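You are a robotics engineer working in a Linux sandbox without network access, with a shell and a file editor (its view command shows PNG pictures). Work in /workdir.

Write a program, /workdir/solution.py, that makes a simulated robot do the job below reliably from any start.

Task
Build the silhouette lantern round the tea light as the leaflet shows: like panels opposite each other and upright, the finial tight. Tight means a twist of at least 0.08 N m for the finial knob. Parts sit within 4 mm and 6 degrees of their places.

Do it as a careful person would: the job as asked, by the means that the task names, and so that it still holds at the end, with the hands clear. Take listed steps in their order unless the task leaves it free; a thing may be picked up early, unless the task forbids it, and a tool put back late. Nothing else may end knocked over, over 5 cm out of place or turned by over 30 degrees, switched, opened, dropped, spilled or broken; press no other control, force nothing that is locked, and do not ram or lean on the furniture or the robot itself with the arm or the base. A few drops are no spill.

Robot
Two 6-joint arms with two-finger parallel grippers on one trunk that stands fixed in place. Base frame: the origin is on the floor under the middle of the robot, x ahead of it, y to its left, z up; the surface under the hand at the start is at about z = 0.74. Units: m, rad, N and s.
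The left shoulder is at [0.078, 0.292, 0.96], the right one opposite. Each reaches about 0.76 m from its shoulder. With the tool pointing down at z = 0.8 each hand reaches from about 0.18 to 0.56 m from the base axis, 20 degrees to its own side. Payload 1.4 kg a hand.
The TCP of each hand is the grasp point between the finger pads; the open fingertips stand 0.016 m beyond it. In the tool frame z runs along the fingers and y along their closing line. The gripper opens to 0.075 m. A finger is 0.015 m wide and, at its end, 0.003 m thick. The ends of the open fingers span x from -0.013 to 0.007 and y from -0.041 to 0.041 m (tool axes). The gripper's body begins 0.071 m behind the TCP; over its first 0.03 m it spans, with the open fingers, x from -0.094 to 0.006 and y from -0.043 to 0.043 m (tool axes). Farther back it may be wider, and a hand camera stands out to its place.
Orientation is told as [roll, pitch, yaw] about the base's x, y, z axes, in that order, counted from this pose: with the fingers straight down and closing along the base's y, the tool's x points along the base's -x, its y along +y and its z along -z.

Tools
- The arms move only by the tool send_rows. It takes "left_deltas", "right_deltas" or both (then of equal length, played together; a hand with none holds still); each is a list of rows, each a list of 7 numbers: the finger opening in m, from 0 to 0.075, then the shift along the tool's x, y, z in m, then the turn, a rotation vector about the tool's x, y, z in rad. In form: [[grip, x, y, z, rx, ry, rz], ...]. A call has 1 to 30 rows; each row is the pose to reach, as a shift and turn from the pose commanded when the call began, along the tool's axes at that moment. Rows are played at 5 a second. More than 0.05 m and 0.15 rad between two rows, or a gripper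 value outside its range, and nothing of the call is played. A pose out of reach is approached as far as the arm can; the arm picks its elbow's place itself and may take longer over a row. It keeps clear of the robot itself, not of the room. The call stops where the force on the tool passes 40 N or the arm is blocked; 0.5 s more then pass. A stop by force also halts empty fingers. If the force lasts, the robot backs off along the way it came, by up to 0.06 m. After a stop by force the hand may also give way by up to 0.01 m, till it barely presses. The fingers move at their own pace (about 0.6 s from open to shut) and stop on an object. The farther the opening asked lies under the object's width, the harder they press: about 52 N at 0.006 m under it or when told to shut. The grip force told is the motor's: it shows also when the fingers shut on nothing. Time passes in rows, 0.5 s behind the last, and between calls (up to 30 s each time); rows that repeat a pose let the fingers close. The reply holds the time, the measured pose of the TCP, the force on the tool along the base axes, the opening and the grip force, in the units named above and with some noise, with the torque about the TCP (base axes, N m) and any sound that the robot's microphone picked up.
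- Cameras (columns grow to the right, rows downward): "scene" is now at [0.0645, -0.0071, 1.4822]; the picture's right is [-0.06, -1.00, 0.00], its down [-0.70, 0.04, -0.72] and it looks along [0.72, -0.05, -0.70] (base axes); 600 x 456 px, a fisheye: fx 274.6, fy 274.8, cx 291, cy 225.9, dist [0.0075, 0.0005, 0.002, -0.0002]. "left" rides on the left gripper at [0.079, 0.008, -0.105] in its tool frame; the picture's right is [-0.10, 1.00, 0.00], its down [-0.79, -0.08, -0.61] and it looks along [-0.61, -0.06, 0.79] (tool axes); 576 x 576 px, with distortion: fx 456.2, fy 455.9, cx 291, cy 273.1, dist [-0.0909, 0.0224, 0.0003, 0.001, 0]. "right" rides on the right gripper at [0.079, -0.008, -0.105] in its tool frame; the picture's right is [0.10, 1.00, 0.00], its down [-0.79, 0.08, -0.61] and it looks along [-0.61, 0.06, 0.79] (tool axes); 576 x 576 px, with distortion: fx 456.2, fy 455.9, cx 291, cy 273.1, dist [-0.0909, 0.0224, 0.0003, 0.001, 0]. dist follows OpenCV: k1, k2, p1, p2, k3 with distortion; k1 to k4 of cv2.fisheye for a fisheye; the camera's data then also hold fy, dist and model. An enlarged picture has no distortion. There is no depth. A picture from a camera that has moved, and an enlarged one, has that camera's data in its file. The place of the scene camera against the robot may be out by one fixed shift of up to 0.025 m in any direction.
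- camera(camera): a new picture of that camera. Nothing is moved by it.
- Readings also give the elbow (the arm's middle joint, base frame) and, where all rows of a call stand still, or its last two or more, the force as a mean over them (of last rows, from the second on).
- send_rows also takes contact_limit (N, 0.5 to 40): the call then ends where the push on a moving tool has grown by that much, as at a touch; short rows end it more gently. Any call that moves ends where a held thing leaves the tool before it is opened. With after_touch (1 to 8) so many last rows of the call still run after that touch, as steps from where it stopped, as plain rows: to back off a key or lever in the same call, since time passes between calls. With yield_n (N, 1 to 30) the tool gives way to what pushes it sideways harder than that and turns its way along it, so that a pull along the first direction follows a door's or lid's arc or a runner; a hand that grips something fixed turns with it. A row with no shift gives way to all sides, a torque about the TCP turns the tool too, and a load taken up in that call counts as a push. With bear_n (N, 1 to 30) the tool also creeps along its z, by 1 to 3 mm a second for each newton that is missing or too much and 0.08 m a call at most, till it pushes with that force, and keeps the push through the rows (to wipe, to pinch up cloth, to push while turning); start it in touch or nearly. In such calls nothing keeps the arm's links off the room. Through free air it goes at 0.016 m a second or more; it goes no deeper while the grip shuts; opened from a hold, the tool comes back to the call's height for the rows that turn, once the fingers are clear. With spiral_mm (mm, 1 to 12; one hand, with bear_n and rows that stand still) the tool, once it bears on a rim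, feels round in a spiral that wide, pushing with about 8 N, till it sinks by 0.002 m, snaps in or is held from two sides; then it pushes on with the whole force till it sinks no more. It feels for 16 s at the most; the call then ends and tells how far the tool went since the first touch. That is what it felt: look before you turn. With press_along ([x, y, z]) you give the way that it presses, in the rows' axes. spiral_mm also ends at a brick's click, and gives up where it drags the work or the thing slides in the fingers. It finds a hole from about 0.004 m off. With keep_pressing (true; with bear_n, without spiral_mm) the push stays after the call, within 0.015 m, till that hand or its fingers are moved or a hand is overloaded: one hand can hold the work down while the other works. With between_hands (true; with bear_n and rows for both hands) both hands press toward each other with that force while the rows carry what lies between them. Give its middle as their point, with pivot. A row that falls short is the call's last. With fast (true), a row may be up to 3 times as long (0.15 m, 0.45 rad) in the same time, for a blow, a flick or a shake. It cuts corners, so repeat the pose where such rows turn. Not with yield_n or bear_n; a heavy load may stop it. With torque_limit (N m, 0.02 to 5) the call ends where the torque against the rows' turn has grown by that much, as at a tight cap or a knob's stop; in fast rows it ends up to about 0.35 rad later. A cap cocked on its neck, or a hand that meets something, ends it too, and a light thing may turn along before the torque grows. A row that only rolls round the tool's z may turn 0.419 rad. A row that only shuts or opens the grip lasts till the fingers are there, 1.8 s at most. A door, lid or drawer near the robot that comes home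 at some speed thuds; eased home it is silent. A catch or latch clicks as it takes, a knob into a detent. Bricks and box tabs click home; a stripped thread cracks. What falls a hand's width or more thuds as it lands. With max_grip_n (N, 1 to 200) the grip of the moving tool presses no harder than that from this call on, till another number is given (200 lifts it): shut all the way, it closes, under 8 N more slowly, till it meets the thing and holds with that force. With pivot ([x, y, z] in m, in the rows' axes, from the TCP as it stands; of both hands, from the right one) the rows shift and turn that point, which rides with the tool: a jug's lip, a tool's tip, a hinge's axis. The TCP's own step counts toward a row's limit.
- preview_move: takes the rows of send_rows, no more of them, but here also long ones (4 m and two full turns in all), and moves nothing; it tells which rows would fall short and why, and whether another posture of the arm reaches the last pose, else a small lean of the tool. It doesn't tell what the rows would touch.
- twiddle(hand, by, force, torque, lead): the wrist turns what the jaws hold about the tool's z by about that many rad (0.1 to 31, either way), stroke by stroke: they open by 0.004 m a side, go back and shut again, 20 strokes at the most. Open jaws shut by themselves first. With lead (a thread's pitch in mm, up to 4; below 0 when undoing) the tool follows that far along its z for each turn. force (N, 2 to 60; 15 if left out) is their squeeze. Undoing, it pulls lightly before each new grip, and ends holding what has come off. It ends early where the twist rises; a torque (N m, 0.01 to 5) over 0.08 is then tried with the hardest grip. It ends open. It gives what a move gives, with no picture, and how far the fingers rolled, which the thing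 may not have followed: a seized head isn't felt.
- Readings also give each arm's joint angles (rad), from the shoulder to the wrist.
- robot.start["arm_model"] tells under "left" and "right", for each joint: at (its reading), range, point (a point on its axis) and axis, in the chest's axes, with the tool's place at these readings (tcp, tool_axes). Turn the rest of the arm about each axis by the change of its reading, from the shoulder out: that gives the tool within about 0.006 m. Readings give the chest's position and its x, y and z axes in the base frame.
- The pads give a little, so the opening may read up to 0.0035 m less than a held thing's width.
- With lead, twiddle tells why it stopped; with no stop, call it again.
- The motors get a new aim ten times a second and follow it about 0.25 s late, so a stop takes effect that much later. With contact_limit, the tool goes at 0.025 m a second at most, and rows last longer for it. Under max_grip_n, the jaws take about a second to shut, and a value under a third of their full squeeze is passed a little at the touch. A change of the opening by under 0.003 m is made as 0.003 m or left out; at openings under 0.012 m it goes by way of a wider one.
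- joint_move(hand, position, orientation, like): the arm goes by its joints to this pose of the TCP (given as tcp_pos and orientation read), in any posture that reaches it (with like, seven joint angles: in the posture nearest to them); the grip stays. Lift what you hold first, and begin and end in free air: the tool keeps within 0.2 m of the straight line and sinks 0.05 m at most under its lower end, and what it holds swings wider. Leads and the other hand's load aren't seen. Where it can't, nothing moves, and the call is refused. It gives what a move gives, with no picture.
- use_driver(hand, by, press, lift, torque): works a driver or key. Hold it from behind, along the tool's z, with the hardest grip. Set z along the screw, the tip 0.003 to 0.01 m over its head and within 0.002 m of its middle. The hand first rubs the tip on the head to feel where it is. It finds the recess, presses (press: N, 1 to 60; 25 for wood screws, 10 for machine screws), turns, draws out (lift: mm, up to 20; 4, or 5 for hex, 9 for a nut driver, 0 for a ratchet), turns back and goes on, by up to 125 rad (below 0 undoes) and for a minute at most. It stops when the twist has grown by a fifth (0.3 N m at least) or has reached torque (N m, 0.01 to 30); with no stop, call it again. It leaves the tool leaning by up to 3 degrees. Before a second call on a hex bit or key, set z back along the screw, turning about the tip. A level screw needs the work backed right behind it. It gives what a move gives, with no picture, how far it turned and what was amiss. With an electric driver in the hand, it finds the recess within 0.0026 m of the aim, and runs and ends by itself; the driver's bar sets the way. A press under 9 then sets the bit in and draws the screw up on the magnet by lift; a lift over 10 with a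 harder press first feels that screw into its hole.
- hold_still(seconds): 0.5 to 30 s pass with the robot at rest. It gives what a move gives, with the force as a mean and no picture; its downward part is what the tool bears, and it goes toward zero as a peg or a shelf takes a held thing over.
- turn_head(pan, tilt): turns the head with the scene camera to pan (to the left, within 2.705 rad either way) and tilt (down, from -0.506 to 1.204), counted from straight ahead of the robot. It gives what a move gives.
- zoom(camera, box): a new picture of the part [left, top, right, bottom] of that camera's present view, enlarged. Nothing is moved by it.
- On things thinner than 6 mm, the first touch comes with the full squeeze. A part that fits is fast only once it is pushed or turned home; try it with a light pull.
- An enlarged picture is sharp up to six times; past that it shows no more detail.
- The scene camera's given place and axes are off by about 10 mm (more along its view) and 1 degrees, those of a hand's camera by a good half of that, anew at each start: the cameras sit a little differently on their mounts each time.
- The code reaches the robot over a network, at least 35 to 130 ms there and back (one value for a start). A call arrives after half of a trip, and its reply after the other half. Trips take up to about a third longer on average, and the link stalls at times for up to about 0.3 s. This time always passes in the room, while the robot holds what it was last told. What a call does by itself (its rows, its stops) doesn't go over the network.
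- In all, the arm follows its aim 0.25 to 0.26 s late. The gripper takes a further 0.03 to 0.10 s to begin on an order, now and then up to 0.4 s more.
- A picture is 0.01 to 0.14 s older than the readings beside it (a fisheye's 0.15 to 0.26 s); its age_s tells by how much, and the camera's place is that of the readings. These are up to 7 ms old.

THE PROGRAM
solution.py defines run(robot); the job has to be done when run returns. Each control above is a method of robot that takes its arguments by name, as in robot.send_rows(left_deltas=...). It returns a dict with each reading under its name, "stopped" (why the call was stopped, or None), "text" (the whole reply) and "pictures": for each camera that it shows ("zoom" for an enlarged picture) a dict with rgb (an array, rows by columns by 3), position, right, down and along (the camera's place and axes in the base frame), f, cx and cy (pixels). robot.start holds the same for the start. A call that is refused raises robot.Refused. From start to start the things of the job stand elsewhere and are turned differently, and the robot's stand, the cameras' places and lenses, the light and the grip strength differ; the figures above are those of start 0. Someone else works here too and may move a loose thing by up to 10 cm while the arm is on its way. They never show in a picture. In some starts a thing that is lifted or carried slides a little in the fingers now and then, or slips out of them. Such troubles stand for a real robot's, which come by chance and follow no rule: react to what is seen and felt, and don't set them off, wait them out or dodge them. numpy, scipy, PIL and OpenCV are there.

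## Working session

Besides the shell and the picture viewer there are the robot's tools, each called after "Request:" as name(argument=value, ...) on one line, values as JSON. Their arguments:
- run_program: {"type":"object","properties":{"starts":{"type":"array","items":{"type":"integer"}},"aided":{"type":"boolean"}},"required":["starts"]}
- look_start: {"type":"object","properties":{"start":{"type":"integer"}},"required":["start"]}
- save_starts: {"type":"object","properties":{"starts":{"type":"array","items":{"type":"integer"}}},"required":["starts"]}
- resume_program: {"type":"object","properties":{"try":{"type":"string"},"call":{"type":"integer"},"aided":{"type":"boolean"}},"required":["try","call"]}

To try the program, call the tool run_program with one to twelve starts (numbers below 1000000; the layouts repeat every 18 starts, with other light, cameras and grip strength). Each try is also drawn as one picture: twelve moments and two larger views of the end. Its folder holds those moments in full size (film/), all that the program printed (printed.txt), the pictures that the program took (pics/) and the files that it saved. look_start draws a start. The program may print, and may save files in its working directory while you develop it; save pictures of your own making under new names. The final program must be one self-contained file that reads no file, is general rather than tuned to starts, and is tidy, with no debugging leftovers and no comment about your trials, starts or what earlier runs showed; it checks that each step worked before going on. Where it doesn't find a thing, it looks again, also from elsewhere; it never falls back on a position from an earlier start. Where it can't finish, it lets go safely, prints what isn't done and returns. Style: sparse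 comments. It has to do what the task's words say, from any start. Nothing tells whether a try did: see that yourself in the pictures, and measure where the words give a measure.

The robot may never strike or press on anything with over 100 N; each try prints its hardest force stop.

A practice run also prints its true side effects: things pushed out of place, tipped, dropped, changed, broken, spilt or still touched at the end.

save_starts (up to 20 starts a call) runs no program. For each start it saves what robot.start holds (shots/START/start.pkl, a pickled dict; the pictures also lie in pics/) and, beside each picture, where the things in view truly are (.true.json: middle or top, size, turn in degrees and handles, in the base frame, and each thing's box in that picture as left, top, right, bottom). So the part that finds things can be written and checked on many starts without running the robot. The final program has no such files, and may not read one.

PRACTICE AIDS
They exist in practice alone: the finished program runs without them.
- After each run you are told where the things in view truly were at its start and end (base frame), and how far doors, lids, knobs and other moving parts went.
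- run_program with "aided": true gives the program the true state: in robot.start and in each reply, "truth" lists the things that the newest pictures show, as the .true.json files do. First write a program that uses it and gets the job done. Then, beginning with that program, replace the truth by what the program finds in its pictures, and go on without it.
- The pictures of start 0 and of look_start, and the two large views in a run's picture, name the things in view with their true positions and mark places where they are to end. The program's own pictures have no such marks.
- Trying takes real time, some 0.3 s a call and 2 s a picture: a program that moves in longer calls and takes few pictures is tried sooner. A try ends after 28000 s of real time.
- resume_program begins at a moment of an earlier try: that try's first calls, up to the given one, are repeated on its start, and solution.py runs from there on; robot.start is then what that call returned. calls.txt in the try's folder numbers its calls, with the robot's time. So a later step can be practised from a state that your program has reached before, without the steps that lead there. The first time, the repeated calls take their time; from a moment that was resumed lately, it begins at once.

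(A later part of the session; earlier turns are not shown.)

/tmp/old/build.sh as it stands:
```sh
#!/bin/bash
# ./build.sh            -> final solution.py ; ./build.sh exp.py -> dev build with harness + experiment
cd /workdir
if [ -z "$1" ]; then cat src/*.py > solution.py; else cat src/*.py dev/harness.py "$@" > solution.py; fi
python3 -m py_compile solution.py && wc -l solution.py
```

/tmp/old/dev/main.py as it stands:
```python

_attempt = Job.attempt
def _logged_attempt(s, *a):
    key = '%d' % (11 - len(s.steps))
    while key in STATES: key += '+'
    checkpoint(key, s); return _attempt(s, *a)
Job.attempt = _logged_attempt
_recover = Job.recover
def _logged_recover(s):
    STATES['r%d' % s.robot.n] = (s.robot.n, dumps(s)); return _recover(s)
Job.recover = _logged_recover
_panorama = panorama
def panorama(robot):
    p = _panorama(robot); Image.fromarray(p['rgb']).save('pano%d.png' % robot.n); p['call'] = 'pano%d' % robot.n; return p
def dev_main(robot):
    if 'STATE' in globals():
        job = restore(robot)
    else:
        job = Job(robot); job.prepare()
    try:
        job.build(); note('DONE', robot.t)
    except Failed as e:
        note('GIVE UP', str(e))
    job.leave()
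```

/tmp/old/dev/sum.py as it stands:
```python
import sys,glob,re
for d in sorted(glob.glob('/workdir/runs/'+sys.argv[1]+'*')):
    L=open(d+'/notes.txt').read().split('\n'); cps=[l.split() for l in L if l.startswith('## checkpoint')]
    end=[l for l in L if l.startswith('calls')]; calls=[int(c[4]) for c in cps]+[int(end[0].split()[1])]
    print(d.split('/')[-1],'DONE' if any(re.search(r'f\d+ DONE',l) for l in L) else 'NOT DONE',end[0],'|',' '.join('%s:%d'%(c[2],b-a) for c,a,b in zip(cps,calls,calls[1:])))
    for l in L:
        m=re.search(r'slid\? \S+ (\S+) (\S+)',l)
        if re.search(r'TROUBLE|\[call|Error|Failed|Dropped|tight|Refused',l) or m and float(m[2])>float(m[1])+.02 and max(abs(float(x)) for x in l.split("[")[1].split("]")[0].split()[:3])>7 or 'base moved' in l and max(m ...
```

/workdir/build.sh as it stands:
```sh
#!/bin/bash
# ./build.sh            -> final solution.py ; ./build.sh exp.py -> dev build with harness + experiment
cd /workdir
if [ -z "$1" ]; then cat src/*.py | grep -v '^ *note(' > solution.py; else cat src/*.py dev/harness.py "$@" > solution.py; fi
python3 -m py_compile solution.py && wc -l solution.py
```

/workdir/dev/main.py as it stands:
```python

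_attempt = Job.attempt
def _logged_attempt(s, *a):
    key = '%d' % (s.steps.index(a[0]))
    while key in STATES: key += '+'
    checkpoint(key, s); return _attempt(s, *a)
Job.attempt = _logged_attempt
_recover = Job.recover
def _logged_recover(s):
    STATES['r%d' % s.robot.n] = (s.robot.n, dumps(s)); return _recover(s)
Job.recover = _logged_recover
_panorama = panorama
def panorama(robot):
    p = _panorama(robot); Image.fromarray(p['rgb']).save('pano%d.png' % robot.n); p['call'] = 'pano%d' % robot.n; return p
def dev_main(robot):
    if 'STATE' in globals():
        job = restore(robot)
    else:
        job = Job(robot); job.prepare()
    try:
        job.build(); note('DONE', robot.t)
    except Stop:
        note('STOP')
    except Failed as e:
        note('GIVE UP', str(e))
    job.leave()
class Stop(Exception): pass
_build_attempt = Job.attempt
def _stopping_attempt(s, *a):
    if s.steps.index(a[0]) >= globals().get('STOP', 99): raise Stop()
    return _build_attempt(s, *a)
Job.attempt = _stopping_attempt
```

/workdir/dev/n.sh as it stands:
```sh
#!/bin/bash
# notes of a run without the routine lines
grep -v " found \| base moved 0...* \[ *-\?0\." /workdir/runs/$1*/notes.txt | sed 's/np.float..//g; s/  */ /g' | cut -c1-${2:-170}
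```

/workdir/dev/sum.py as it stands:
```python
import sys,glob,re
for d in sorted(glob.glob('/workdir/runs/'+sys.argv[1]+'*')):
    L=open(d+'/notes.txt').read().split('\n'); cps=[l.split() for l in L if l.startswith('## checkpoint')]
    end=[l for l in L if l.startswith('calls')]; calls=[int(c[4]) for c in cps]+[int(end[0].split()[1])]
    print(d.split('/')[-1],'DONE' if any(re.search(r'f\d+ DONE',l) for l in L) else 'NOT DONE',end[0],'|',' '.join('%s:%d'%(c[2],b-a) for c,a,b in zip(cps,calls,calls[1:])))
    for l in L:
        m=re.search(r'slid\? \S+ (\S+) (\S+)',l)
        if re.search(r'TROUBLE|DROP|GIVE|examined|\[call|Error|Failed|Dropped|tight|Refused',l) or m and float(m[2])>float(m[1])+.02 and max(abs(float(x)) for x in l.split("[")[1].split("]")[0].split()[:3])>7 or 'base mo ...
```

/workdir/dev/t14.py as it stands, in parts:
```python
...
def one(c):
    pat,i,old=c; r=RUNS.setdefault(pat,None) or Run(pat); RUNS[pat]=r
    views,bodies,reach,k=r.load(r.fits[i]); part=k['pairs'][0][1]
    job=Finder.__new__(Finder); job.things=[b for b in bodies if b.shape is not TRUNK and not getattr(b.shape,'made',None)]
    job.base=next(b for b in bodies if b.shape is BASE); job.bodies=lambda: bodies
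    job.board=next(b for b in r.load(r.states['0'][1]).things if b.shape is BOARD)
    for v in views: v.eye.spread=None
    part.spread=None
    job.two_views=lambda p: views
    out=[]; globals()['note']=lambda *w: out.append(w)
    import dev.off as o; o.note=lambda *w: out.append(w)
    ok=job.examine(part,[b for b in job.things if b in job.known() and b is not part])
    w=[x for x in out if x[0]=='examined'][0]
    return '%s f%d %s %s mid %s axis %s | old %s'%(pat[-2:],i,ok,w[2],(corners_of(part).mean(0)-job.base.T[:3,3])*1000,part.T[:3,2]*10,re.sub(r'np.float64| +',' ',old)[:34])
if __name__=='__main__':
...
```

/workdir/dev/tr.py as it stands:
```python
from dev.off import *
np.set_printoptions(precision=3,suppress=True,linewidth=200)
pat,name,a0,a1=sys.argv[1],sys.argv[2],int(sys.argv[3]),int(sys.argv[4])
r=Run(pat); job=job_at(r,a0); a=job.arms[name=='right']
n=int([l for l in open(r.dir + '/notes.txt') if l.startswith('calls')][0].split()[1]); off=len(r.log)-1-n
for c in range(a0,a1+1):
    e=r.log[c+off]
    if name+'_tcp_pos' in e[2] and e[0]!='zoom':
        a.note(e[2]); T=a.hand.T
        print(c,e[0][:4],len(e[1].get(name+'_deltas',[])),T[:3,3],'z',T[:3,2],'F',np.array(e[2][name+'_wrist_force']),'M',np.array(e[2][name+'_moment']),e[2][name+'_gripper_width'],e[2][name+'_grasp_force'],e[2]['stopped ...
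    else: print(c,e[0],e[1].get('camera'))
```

```bash
cd /workdir && dev/n.sh 040_start103 170 | sed -n '/checkpoint 6 /,/checkpoint 7 /p' | cut -c1-170 | head -24; export OMP_NUM_THREADS=1 PYTHONPATH=/workdir; python3 dev/tr.py 040_start103 right 461 478 | cut -c1-200; python3 dev/tr.py 040_start103 left 461 478 | cut -c1-200
```

```text
## checkpoint 6 call 461 t 839.8
 464 f247 spot panel 0.82 [ 1.5 1. -0.1 -34.2 -1. -0.5]
 468 f247 take right 10.0 [ 0.2 -0.2 -2.2 7. 1.4 0.4] 0.0013
 474 f248 watch 73 0.81 0.47
 476 f252 TROUBLE the base isn't where it was
 490 f252 base moved [-11.7 9.4 -0.1 0. 0. 20.9]
## checkpoint 6+ call 490 t 890.0
 495 f253 watch 66 0.82 0.92
 500 f259 line up [ 0.3 -0.2 1.3] [-0.9 -2. -3.7] 0.87
 504 f262 hook [-31.2 -0.5 79.7] tops [-38.5 0.5] [35.1 0.6] [0.85 0.77 0.9 ]
 508 f265 hook [-34.5 0.7 81.5] tops [-35.7 -0.5] [37.8 -0.5] [0.85 0.78 0.92]
 512 f268 centred [-33. -1.5 76.5] tops [-36.2 0.3] [38. 1.9] [0.83 0.88 0.88]
 516 f271 centred [-31.2 -0.6 75.6] tops [-37.6 0.3] [34.9 0.3] [0.81 0.78 0.88]
 520 f274 centred [-31.8 -0.4 76.4] tops [-37. -0.] [34.8 0.3] [0.85 0.8 0.93]
 523 f277 centred [-31.7 0.2 47.4] tops [-36.8 -0.5] [34.7 -0.5] [0.81 0.83 0.91]
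 531 f283 confirm panel 0.87 [ 0.6 0. 0.2 -0.4 -2.4 0. ]
## checkpoint 7 call 531 t 966.0
461 zoom right
462 send 1 [ 0.46  -0.017  0.893] z [ 0.006  0.357 -0.934] F [ 4.   1.8 -1.6] M [0.01 0.02 0.03] 0.0203 0.0 None
463 send 17 [ 0.419 -0.271  0.865] z [ 0.099  0.177 -0.979] F [ 6.   1.1 -0.3] M [ 0.04  0.05 -0.05] 0.0203 0.0 None
464 zoom right
465 send 4 [ 0.424 -0.282  0.861] z [ 0.12   0.164 -0.979] F [-0.4  0.6  1.7] M [ 0.06  0.08 -0.05] 0.0203 0.1 None
466 send 7 [ 0.424 -0.281  0.819] z [ 0.119  0.167 -0.979] F [ 0.  -0.3  1.9] M [ 0.01  0.06 -0.01] 0.0203 0.0 None
467 send 1 [ 0.424 -0.281  0.819] z [ 0.121  0.167 -0.979] F [ 0.8 -0.1  2.9] M [0.05 0.02 0.01] 0.0013 50.8 None
468 send 3 [ 0.424 -0.281  0.819] z [ 0.121  0.167 -0.979] F [-0.2  0.3  4.7] M [0.03 0.07 0.02] 0.0013 50.9 None
469 send 7 [ 0.425 -0.281  0.861] z [ 0.129  0.169 -0.977] F [ 0.6 -0.8 -3.1] M [-0.01 -0.02  0.02] 0.0013 51.0 None
470 send 4 [ 0.425 -0.281  0.873] z [ 0.134  0.169 -0.976] F [ 0.2 -0.4 -2.7] M [-0.04 -0.04 -0.01] 0.0013 51.2 None
471 send 0 [ 0.426 -0.281  0.874] z [ 0.138  0.172 -0.975] F [ 0.7  0.7 -3.6] M [-0.02 -0.06  0.05] 0.0013 51.3 None
472 send 18 [ 0.396 -0.039  0.946] z [-0.005  0.365 -0.931] F [-4.8 -4.8 -2.3] M [-0.02 -0.08  0.07] 0.0013 51.3 None
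473 send 0 [ 0.396 -0.038  0.946] z [-0.005  0.365 -0.931] F [-5.  -3.8 -2.8] M [-0.01 -0.11  0.03] 0.0013 51.3 None
474 zoom left
475 zoom left
476 zoom right
477 send 0 [ 0.396 -0.038  0.946] z [-0.005  0.367 -0.93 ] F [-5.  -2.9 -1.6] M [-0.02 -0.12  0.08] 0.0013 50.9 None
478 join 0 [ 0.396 -0.038  0.946] z [-0.005  0.367 -0.93 ] F [-5.2 -2.7 -2.3] M [-0.02 -0.11  0.  ] 0.0013 50.9 None
461 zoom right
462 send 0 [0.283 0.097 0.993] z [ 0.445 -0.222 -0.867] F [ 2.  -1.4  0.5] M [ 0.03  0.07 -0.08] 0.075 0.1 None
463 send 0 [0.283 0.097 0.993] z [ 0.445 -0.222 -0.867] F [ 1.  -0.3  1.6] M [ 0.04  0.06 -0.05] 0.075 0.0 None
464 zoom right
465 send 0 [0.283 0.097 0.993] z [ 0.445 -0.222 -0.867] F [ 1.8 -0.9  0.8] M [ 0.04  0.04 -0.06] 0.075 0.0 None
466 send 0 [0.283 0.097 0.993] z [ 0.445 -0.222 -0.867] F [ 1.4 -1.5  1.6] M [ 0.04  0.04 -0.09] 0.075 0.1 None
467 send 0 [0.283 0.097 0.993] z [ 0.445 -0.222 -0.867] F [ 1.7 -0.7  1.5] M [ 0.03  0.08 -0.06] 0.075 0.0 None
468 send 0 [0.283 0.097 0.993] z [ 0.445 -0.222 -0.867] F [ 1.2 -0.4  0.6] M [ 0.03  0.06 -0.06] 0.075 0.0 None
469 send 0 [0.283 0.097 0.993] z [ 0.445 -0.222 -0.867] F [ 1.9 -0.9  0.8] M [ 0.01  0.08 -0.06] 0.075 0.1 None
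470 send 0 [0.283 0.097 0.993] z [ 0.445 -0.222 -0.867] F [ 0.7 -1.6  0.4] M [ 0.03  0.05 -0.04] 0.075 0.0 None
471 send 27 [0.264 0.441 0.993] z [-0.059 -0.039 -0.998] F [-2.5 -3.1 -2.1] M [0.08 0.01 0.03] 0.075 0.0 None
472 send 0 [0.264 0.441 0.993] z [-0.059 -0.041 -0.997] F [-2.2 -2.4 -1.7] M [0.06 0.   0.06] 0.075 0.0 None
473 send 22 [0.483 0.22  0.921] z [-0.048 -0.636 -0.77 ] F [-6.6 -0.3 -1.7] M [0.05 0.05 0.07] 0.075 0.0 None
474 zoom left
475 zoom left
476 zoom right
477 send 25 [0.173 0.578 0.996] z [-0.018 -0.051 -0.999] F [1.9 2.8 1.3] M [ 0.02 -0.06  0.01] 0.075 0.1 None
478 join 0 [0.173 0.578 0.996] z [-0.015 -0.054 -0.998] F [-1.2 -2.9 -0.3] M [ 0.01 -0.03  0.01] 0.075 0.0 None
```

```bash
cd /workdir && ./build.sh dev/main.py; rm -rf runs/00* runs/01[0-7]*
```

```text
2661 solution.py
```

Request:
run_program(starts=[200,201,202,203,204,205])

```text
start 200: the program ran to its end; ended at 1282 s after 772 calls; force stops 0; side effects: none; picture: runs/041_start200/film.png
truly, at the start (base frame, m): battery tea light middle [0.358, 0.041, 0.766], turned -167.0 degrees; corner post middle [0.527, 0.297, 0.803], turned -90.0 degrees; corner post middle [0.527, 0.252, 0.803], turned -90.0 degrees; corner post middle [0.527, 0.207, 0.803], turned -90.0 degrees; corner post middle [0.527, 0.162, 0.803], turned -90.0 degrees; fir tree panel middle [0.555, -0.12, 0.792], turned -90.0 degrees; butterfly panel middle [0.555, -0.22, 0.792], turned -90.0 degrees; fir tree panel middle [0.465, -0.22, 0.792], turned -90.0 degrees; butterfly panel middle [0.465, -0.12, 0.792], turned -90.0 degrees; lantern roof middle [0.376, -0.211, 0.776], turned 66.0 degrees; finial knob middle [0.487, 0.244, 0.764], turned -68.0 degrees; pendant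 box middle [0.472, -0.66, 0.749], turned -86.0 degrees
truly, at the end (base frame, m): corner post middle [0.507, -0.006, 0.809], turned -91.0 degrees; corner post middle [0.435, -0.006, 0.809], turned -91.0 degrees; corner post middle [0.436, 0.066, 0.809], turned 179.0 degrees; fir tree panel middle [0.435, 0.03, 0.818], turned -91.0 degrees; butterfly panel middle [0.471, -0.006, 0.818], turned 179.0 degrees; lantern roof middle [0.471, 0.03, 0.883], turned 89.0 degrees; finial knob middle [0.471, 0.03, 0.92], turned -57.0 degrees; pendant box middle [0.472, -0.66, 0.749], turned -86.0 degrees; wax tin middle [0.562, -0.66, 0.748], turned -90.0 degrees
 770 f497 DONE 1271.6

start 201: the program ran to its end; ended at 1318 s after 705 calls; force stops 0; side effects: none; picture: runs/041_start201/film.png
truly, at the start (base frame, m): battery tea light middle [0.337, 0.4, 0.766], turned -70.0 degrees; corner post middle [0.427, 0.348, 0.803], turned -90.0 degrees; corner post middle [0.427, 0.303, 0.803], turned -90.0 degrees; corner post middle [0.427, 0.258, 0.803], turned -90.0 degrees; corner post middle [0.427, 0.213, 0.803], turned -90.0 degrees; fir tree panel middle [0.455, -0.07, 0.792], turned -90.0 degrees; butterfly panel middle [0.455, -0.17, 0.792], turned -90.0 degrees; fir tree panel middle [0.365, -0.17, 0.792], turned -90.0 degrees; butterfly panel middle [0.365, -0.07, 0.792], turned -90.0 degrees; lantern roof middle [0.28, -0.055, 0.776], turned -179.0 degrees; finial knob middle [0.263, 0.059, 0.764], turned -65.0 degrees; pendant box middle [0.372, -0.61, 0.749], turned -86.0 degrees; wax tin middle [0.462, -0.61, 0.748], turned -90.0 degrees
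truly, at the end (base frame, m): battery tea light middle [0.371, 0.081, 0.792], turned 156.0 degrees; corner post middle [0.408, 0.044, 0.809], turned 179.0 degrees; corner post middle [0.408, 0.116, 0.809], turned 179.0 degrees; corner post middle [0.336, 0.044, 0.809], turned 89.0 degrees; corner post middle [0.336, 0.116, 0.809], turned 90.0 degrees; fir tree panel middle [0.336, 0.081, 0.818], turned -91.0 degrees; butterfly panel middle [0.371, 0.044, 0.818], turned 179.0 degrees; lantern roof middle [0.372, 0.08, 0.883], turned -90.0 degrees; finial knob middle [0.372, 0.08, 0.92], turned -40.0 degrees; pendant box middle [0.372, -0.61, 0.749], turned -86.0 degrees; wax tin middle [0.462, -0.61, 0.748], turned -90.0 degrees; green job board middle [0.342, 0.08, 0.756], turned -90.0 degrees; lantern base middle [0.372, 0.08, 0.765], turned -90.0 degrees
 703 f385 DONE 1305.8

start 202: the program ran to its end; ended at 1068 s after 622 calls; force stops 0; side effects: none; picture: runs/041_start202/film.png
truly, at the start (base frame, m): battery tea light middle [0.338, 0.155, 0.766], turned -35.0 degrees; corner post middle [0.427, 0.197, 0.803], turned -90.0 degrees; corner post middle [0.427, 0.152, 0.803], turned -90.0 degrees; corner post middle [0.427, 0.107, 0.803], turned -90.0 degrees; corner post middle [0.427, 0.062, 0.803], turned -90.0 degrees; fir tree panel middle [0.455, -0.22, 0.792], turned -90.0 degrees; butterfly panel middle [0.455, -0.32, 0.792], turned -90.0 degrees; fir tree panel middle [0.365, -0.32, 0.792], turned -90.0 degrees; butterfly panel middle [0.365, -0.22, 0.792], turned -90.0 degrees; lantern roof middle [0.267, -0.26, 0.776], turned -90.0 degrees; finial knob middle [0.284, 0.192, 0.764], turned -103.0 degrees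; lantern base middle [0.372, -0.07, 0.765], turned -90.0 degrees; green job board middle [0.342, -0.07, 0.756], turned -90.0 degrees; lantern leaflet middle [0.644, -0.128, 0.873], turned -87.0 degrees
truly, at the end (base frame, m): battery tea light middle [0.372, -0.069, 0.792], turned -95.0 degrees; corner post middle [0.408, -0.106, 0.809], turned -90.0 degrees; corner post middle [0.408, -0.033, 0.809], turned -90.0 degrees; corner post middle [0.336, -0.106, 0.809], turned -91.0 degrees; corner post middle [0.335, -0.033, 0.809], turned -91.0 degrees; fir tree panel middle [0.408, -0.07, 0.818], turned -90.0 degrees; fir tree panel middle [0.336, -0.069, 0.818], turned 89.0 degrees; butterfly panel middle [0.371, -0.106, 0.818], turned 179.0 degrees; lantern roof middle [0.372, -0.07, 0.883], turned -90.0 degrees; finial knob middle [0.372, -0.07, 0.92], turned -32.0 degrees; pendant box middle [0.372, -0.76, 0.749], turned -86.0 degrees
 620 f349 DONE 1057.2

start 203: the program ran to its end; ended at 1073 s after 638 calls; force stops 0; side effects: none; picture: runs/041_start203/film.png
truly, at the start (base frame, m): battery tea light middle [0.37, 0.314, 0.766], turned 94.0 degrees; corner post middle [0.427, 0.347, 0.803], turned -90.0 degrees; corner post middle [0.427, 0.302, 0.803], turned -90.0 degrees; corner post middle [0.427, 0.257, 0.803], turned -90.0 degrees; corner post middle [0.427, 0.212, 0.803], turned -90.0 degrees; fir tree panel middle [0.455, -0.07, 0.792], turned -90.0 degrees; butterfly panel middle [0.455, -0.17, 0.792], turned -90.0 degrees; fir tree panel middle [0.365, -0.17, 0.792], turned -90.0 degrees; butterfly panel middle [0.365, -0.07, 0.792], turned -90.0 degrees; lantern roof middle [0.276, -0.182, 0.776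], turned -73.0 degrees; finial knob middle [0.248, 0.173, 0.764], turned -66.0 degrees; lantern base middle [0.372, 0.08, 0.765], turned -90.0 degrees; green job board middle [0.342, 0.08, 0.756], turned -90.0 degrees; lantern leaflet middle [0.638, 0.132, 0.873], turned -98.0 degrees
truly, at the end (base frame, m): battery tea light middle [0.372, 0.08, 0.792], turned -175.0 degrees; corner post middle [0.408, 0.044, 0.809], turned 179.0 degrees; corner post middle [0.336, 0.044, 0.809], turned 90.0 degrees; corner post middle [0.336, 0.116, 0.809], turned -90.0 degrees; fir tree panel middle [0.336, 0.081, 0.818], turned -91.0 degrees; butterfly panel middle [0.371, 0.044, 0.818], turned 180.0 degrees; lantern roof middle [0.371, 0.08, 0.883], turned -90.0 degrees; finial knob middle [0.371, 0.08, 0.92], turned -9.0 degrees; pendant box middle [0.372, -0.61, 0.749], turned -86.0 degrees; wax tin middle [0.462, -0.61, 0.748], turned -90.0 degrees; green job board middle [0.342, 0.08, 0.756], turned -90.0 degrees; lantern base middle [0.372, 0.08, 0.765], turned -90.0 degrees
 636 f363 DONE 1060.7

start 204: the program ran to its end; ended at 1191 s after 700 calls; force stops 0; side effects: none; picture: runs/041_start204/film.png
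truly, at the start (base frame, m): battery tea light middle [0.369, 0.085, 0.766], turned -98.0 degrees; corner post middle [0.527, 0.298, 0.803], turned -90.0 degrees; corner post middle [0.527, 0.253, 0.803], turned -90.0 degrees; corner post middle [0.527, 0.208, 0.803], turned -90.0 degrees; corner post middle [0.527, 0.163, 0.803], turned -90.0 degrees; fir tree panel middle [0.555, -0.12, 0.792], turned -90.0 degrees; butterfly panel middle [0.555, -0.22, 0.792], turned -90.0 degrees; fir tree panel middle [0.465, -0.22, 0.792], turned -90.0 degrees; butterfly panel middle [0.465, -0.12, 0.792], turned -90.0 degrees; lantern roof middle [0.38, -0.116, 0.776], turned -52.0 degrees; finial knob middle [0.384, 0.289, 0.764], turned 16.0 degrees; pendant box middle [0.472, -0.66, 0.749], turned -86.0 degrees; wax tin middle [0.562, -0.66, 0.748], turned -90.0 degrees
truly, at the end (base frame, m): corner post middle [0.508, -0.006, 0.809], turned 0.0 degrees; corner post middle [0.436, -0.006, 0.809], turned -90.0 degrees; corner post middle [0.436, 0.066, 0.809], turned 179.0 degrees; fir tree panel middle [0.436, 0.031, 0.818], turned -90.0 degrees; butterfly panel middle [0.471, -0.006, 0.818], turned 179.0 degrees; lantern roof middle [0.472, 0.03, 0.883], turned -90.0 degrees; finial knob middle [0.472, 0.03, 0.92], turned 25.0 degrees; pendant box middle [0.472, -0.66, 0.749], turned -86.0 degrees; wax tin middle [0.562, -0.66, 0.748], turned -90.0 degrees
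 698 f463 DONE 1179.9

start 205: the program ran to its end; ended at 1076 s after 626 calls; force stops 0; side effects: none; picture: runs/041_start205/film.png
truly, at the start (base frame, m): battery tea light middle [0.552, 0.125, 0.763], turned 52.0 degrees; corner post middle [0.477, 0.147, 0.803], turned -90.0 degrees; corner post middle [0.477, 0.102, 0.803], turned -90.0 degrees; corner post middle [0.477, 0.057, 0.803], turned -90.0 degrees; corner post middle [0.477, 0.012, 0.803], turned -90.0 degrees; fir tree panel middle [0.505, -0.27, 0.792], turned -90.0 degrees; butterfly panel middle [0.505, -0.37, 0.792], turned -90.0 degrees; fir tree panel middle [0.415, -0.37, 0.792], turned -90.0 degrees; butterfly panel middle [0.415, -0.27, 0.792], turned -90.0 degrees; lantern roof middle [0.329, -0.265, 0.776], turned -5.0 degrees; finial knob middle [0.519, 0.198, 0.764], turned 64.0 degrees
truly, at the end (base frame, m): battery tea light middle [0.421, -0.118, 0.792], turned -27.0 degrees; corner post middle [0.457, -0.155, 0.809], turned -91.0 degrees; corner post middle [0.385, -0.155, 0.809], turned 179.0 degrees; corner post middle [0.385, -0.083, 0.809], turned -91.0 degrees; fir tree panel middle [0.385, -0.119, 0.818], turned 89.0 degrees; butterfly panel middle [0.42, -0.155, 0.818], turned 179.0 degrees; lantern roof middle [0.421, -0.119, 0.883], turned 90.0 degrees; finial knob middle [0.421, -0.119, 0.92], turned 88.0 degrees; lantern base middle [0.421, -0.119, 0.765], turned -90.0 degrees; green job board middle [0.392, -0.12, 0.756], turned -90.0 degrees
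 624 f364 DONE 1065.6
```

```bash
cd /workdir && python3 dev/sum.py 041 | sed 's/np.float64//g' | cut -c1-190
```

```text
041_start200 DONE calls 772 cpu 240 fits 497 | 0:107 0+:25 1:36 2:41 3:37 4:42 5:49 6:42 7:55 8:51 9:33 10:192
     153 f83 TROUBLE the tea light doesn't go into the ring
     759 f479 tight [0.   0.   0.06 0.12 0.13 0.36 0.33] 0.07
041_start201 DONE calls 705 cpu 245 fits 385 | 0:25 1:38 2:32 3:41 4:40 4+:73 5:49 6:41 7:51 8:40 9:29 10:184
       [call 220 send_rows] stopped in row 7 (left hand): the held thing left the tool; the commanded pose is now the measured one | stopped in row 7 (left hand): the held thing left the too
     220 f108 TROUBLE the post has slipped out of the fingers
     258 f112 examined post [(0.54), (0.81)] [-22.1  22.   21.2] -0.38
     692 f367 tight [0.   0.   0.23 0.38] 0.08
041_start202 DONE calls 622 cpu 181 fits 349 | 0:30 1:38 2:34 3:33 4:33 5:50 6:46 7:35 8:44 9:28 10:189
     609 f337 tight [0.   0.   0.18 0.26 0.54] 0.09
041_start203 DONE calls 638 cpu 179 fits 363 | 0:30 1:34 2:33 3:37 4:35 5:56 6:43 7:50 8:43 9:41 10:173
     625 f345 tight [0.   0.   0.25 0.24] 0.09
041_start204 DONE calls 700 cpu 193 fits 463 | 0:26 1:35 2:34 3:61 4:42 5:52 6:43 7:79 8:37 9:29 10:200
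     687 f445 tight [0.   0.   0.28 0.39] 0.07
041_start205 DONE calls 626 cpu 183 fits 364 | 0:31 1:36 2:35 3:37 4:35 5:48 6:43 7:37 8:46 9:24 10:192
     609 f340 tight [0.   0.   0.23 0.33] 0.08
```

```bash
cd /workdir && ls && cat build.sh && wc -l src/* && ls runs | tail -10
```

```text
__pycache__
bak
build.sh
dev
mont.py
pics
runs
shots
solution.py
src
start0
#!/bin/bash
# ./build.sh            -> final solution.py ; ./build.sh exp.py -> dev build with harness + experiment
cd /workdir
if [ -z "$1" ]; then cat src/*.py | grep -v '^ *note(' > solution.py; else cat src/*.py dev/harness.py "$@" > solution.py; fi
python3 -m py_compile solution.py && wc -l solution.py
    99 src/a_geom.py
    79 src/b_shape.py
   252 src/c_vision.py
   124 src/d_models.py
   264 src/e_arm.py
   139 src/f_room.py
   146 src/g_parts.py
   275 src/h_bench.py
   248 src/h_survey.py
   203 src/h_tumble.py
   222 src/i_carry.py
   359 src/i_fit.py
    89 src/j_run.py
  2499 total
040_start124
040_start87
040_start92
040_start97
041_start200
041_start201
041_start202
041_start203
041_start204
041_start205
```

```bash
cd /workdir && dev/n.sh 041_start200 160 | head -70
```

```text
 12 f0 base [478.1 24. 775.1 0. -0. 0.5] leaflet [170.2 -78.6 -35.1 7.7 261.8 -59.1]
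 44 f15 tuned 6 0.0033 [ -6.3 1.6 14.7 -16.6 -0.4 -56.3 3.8 -10.2 4. 3.2 1.3 -2.1 -1.8 0.3 0.8]
 62 f24 tuned 6 0.0042 [ 11.4 -1.6 7.5 48. 67.1 -16.6 16.1 -0.3 -1.2 2.5 -0.4 -1.6 -0.4 2. -0.2]
## checkpoint 0 call 62 t 149.1
 65 f25 spot tea light 0.69 [-0.7 -0.2 1. 2.1 3.1 0. ]
 68 f25 take left 0.0 [-0.4 -0.2 0.2 -0.6 3.1 -2. ] 0.0365
 72 f26 watch 28 0.8 0.96
 81 f32 line up [-0.2 0.1 -3.9] [ 2.1 -1.4 -2. ] 0.63
 85 f35 line up [-1.1 0.2 -1. ] [ 3.4 5.6 -1.8] 0.6
 88 f38 light down [ 1.3 0.6 4.6 2.1 -15.7 -2.2]
 91 f41 light down [ 2.2 0.4 4.9 14.2 -35. 2.6]
 96 f44 line up [-1.7 -2.3 0.1] [-19.1 33. 4. ] 0.61
 103 f47 line up [ 0.2 -1.4 0.1] [-9.8 11.5 -0.6] 0.68
 106 f50 line up [-2.1 1. -1.7] [ 2. 11.6 1.5] 0.67
 109 f53 light down [ 0.1 1.7 4.3 6.1 -0.8 1. ]
 112 f56 light down [ 2.3 0.4 5. 20.5 -36.2 0.1]
 120 f59 line up [-2.6 -0.1 -4.4] [-23.9 25.9 2.6] 0.68
 125 f62 line up [-1.3 1. -1.5] [-2.1 7.9 2.2] 0.63
 132 f65 line up [ 4.2 -3. 3.7] [-7.2 -7.5 -0.1] 0.7
 135 f68 light down [ 2.6 -1.8 6. -3.7 -10.8 -1.3]
 138 f71 light down [ 2.6 -2.4 6. -13. -17.8 -0.5]
 143 f74 line up [ 0.3 -2. 2.5] [-9. 5.1 -1.6] 0.69
 146 f77 line up [-0.1 0.7 -2.4] [-0.7 -1.8 2.9] 0.58
 149 f80 light down [ 1.2 1.5 4.4 6.7 -18.4 3. ]
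 152 f83 light down [ 2.1 0.1 4.7 -3.2 -31.4 0.3]
 153 f83 TROUBLE the tea light doesn't go into the ring
 169 f83 base moved [ 0.03 -0.02 -0.01 0. 0. -0.4 ]
## checkpoint 0+ call 169 t 281.7
 173 f84 watch 46 0.86 0.96
 175 f88 slid? strayed 0.75 0.76 [-0.02 -0. -0.03] [ 0.1 -0.1 0.1 -8.7 -8.8 0. ]
 180 f91 line up [ 0.6 1.6 -1.7] [ 6.7 -6.7 0.5] 0.65
 183 f94 line up [0.38 0.42 0.93] [-6.5 -9. 0.5] 0.68
 186 f97 light down [ 1.9 -0.9 5.4 -12.1 -6.8 -0.4]
 189 f100 light down [ 0.7 0.7 2.4 9.7 -8.7 1.6]
 194 f103 confirm tea light 0.61 [ 0.6 0.5 -0.2 -0.4 -8.1 0. ]
## checkpoint 1 call 194 t 347.7
 197 f104 spot post 0.86 [-3.1 2.2 -1. 6.9 -5.9 -1.4]
 202 f104 take left 20.0 [ 1.2 1. 0.8 -1.9 1.5 4.8] 0.0116
 214 f110 line up [ 0.6 -1.3 0.7] [ 1.3 1.1 -0.7] 0.87
 220 f113 fit_post [-1. -0.8 -5.4] [-175.5 -172.6 1.8] 0.84
 225 f116 fit_post [ 0.1 0.2 -19.9] [0.5 4. 0.8] 0.92
 230 f119 confirm post 0.94 [ 0. -0.1 0.2 -5. -1.9 -0. ]
## checkpoint 2 call 230 t 401.3
 233 f120 spot post 0.9 [-0.1 0.2 0.3 2.6 0.8 0. ]
 236 f120 take left 20.0 [ 0.8 -0.7 -0.7 4. 1.1 -5.7] 0.0116
 246 f127 slid? strayed 0.77 0.77 [ 0.03 0.02 -0.02] [ 0. -0. 0. -0.1 -1.7 0. ]
 246 f127 line up [-1. 0. -2.6] [ -1.8 -11.9 -9.8] 0.77
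 252 f130 fit_post [-0. 0.4 -1. ] [ 173.7 -168.3 -2.1] 0.82
 257 f133 fit_post [-0.2 0.2 -1.1] [ 181.1 -179.7 -1. ] 0.86
 262 f137 slid? strayed 0.75 0.73 [ 0.01 -0.05 0.02] [-0.3 0. -0.2 0.8 6.3 -0. ]
 262 f137 fit_post [ 0. -0.8 -5.6] [ 172.8 -156.7 4.3] 0.83
 266 f140 fit_post [ 1.2 0.1 -19.5] [ 8.5 -2.9 3.7] 0.92
 271 f143 confirm post 0.89 [-1.2 -0.2 0.4 0.1 12.9 0. ]
## checkpoint 3 call 271 t 456.4
 274 f144 spot post 0.84 [-1.4 1.3 -1.2 2.6 -2.6 -0. ]
 282 f144 take left 10.0 [ 0.9 0.1 1.5 -1.6 3.9 -0.7] 0.0116
 287 f145 watch 47 0.21 0.95
 293 f151 line up [-1. 1.3 0.4] [ 3.6 2. -1.3] 0.95
 299 f154 fit_post [-0.2 -0.3 -2.1] [-173.5 -174.8 7. ] 0.89
 303 f157 fit_post [ 0.3 0. -19.8] [0.4 1.6 1. ] 0.95
 308 f160 confirm post 0.93 [-0.1 0.1 0.3 0.5 -1.6 0. ]
## checkpoint 4 call 308 t 511.4
 311 f161 spot post 0.88 [-2.1 4.1 -0.2 8.7 -3.4 -0.1]
 317 f161 take left 0.0 [ -0.6 3.1 3. -12. -1.8 -1.8] 0.0116
 322 f162 watch 34 0.35 0.9
 327 f168 line up [ 2.1 -1.2 1.6] [-0.2 -3.9 9.2] 0.95
 330 f171 line up [ 0.4 -1.3 -2.3] [-5.2 2.3 -3.7] 0.94
 336 f174 fit_post [ 0.78 0.64 -0.46] [ 174.5 -175.1 -3. ] 0.93
 341 f177 fit_post [-0.5 -0.8 -5. ] [ 172.7 -171.8 5.8] 0.92
 345 f180 fit_post [ 0.2 0.4 -20.2] [-0.9 4.5 -5.4] 0.91
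```

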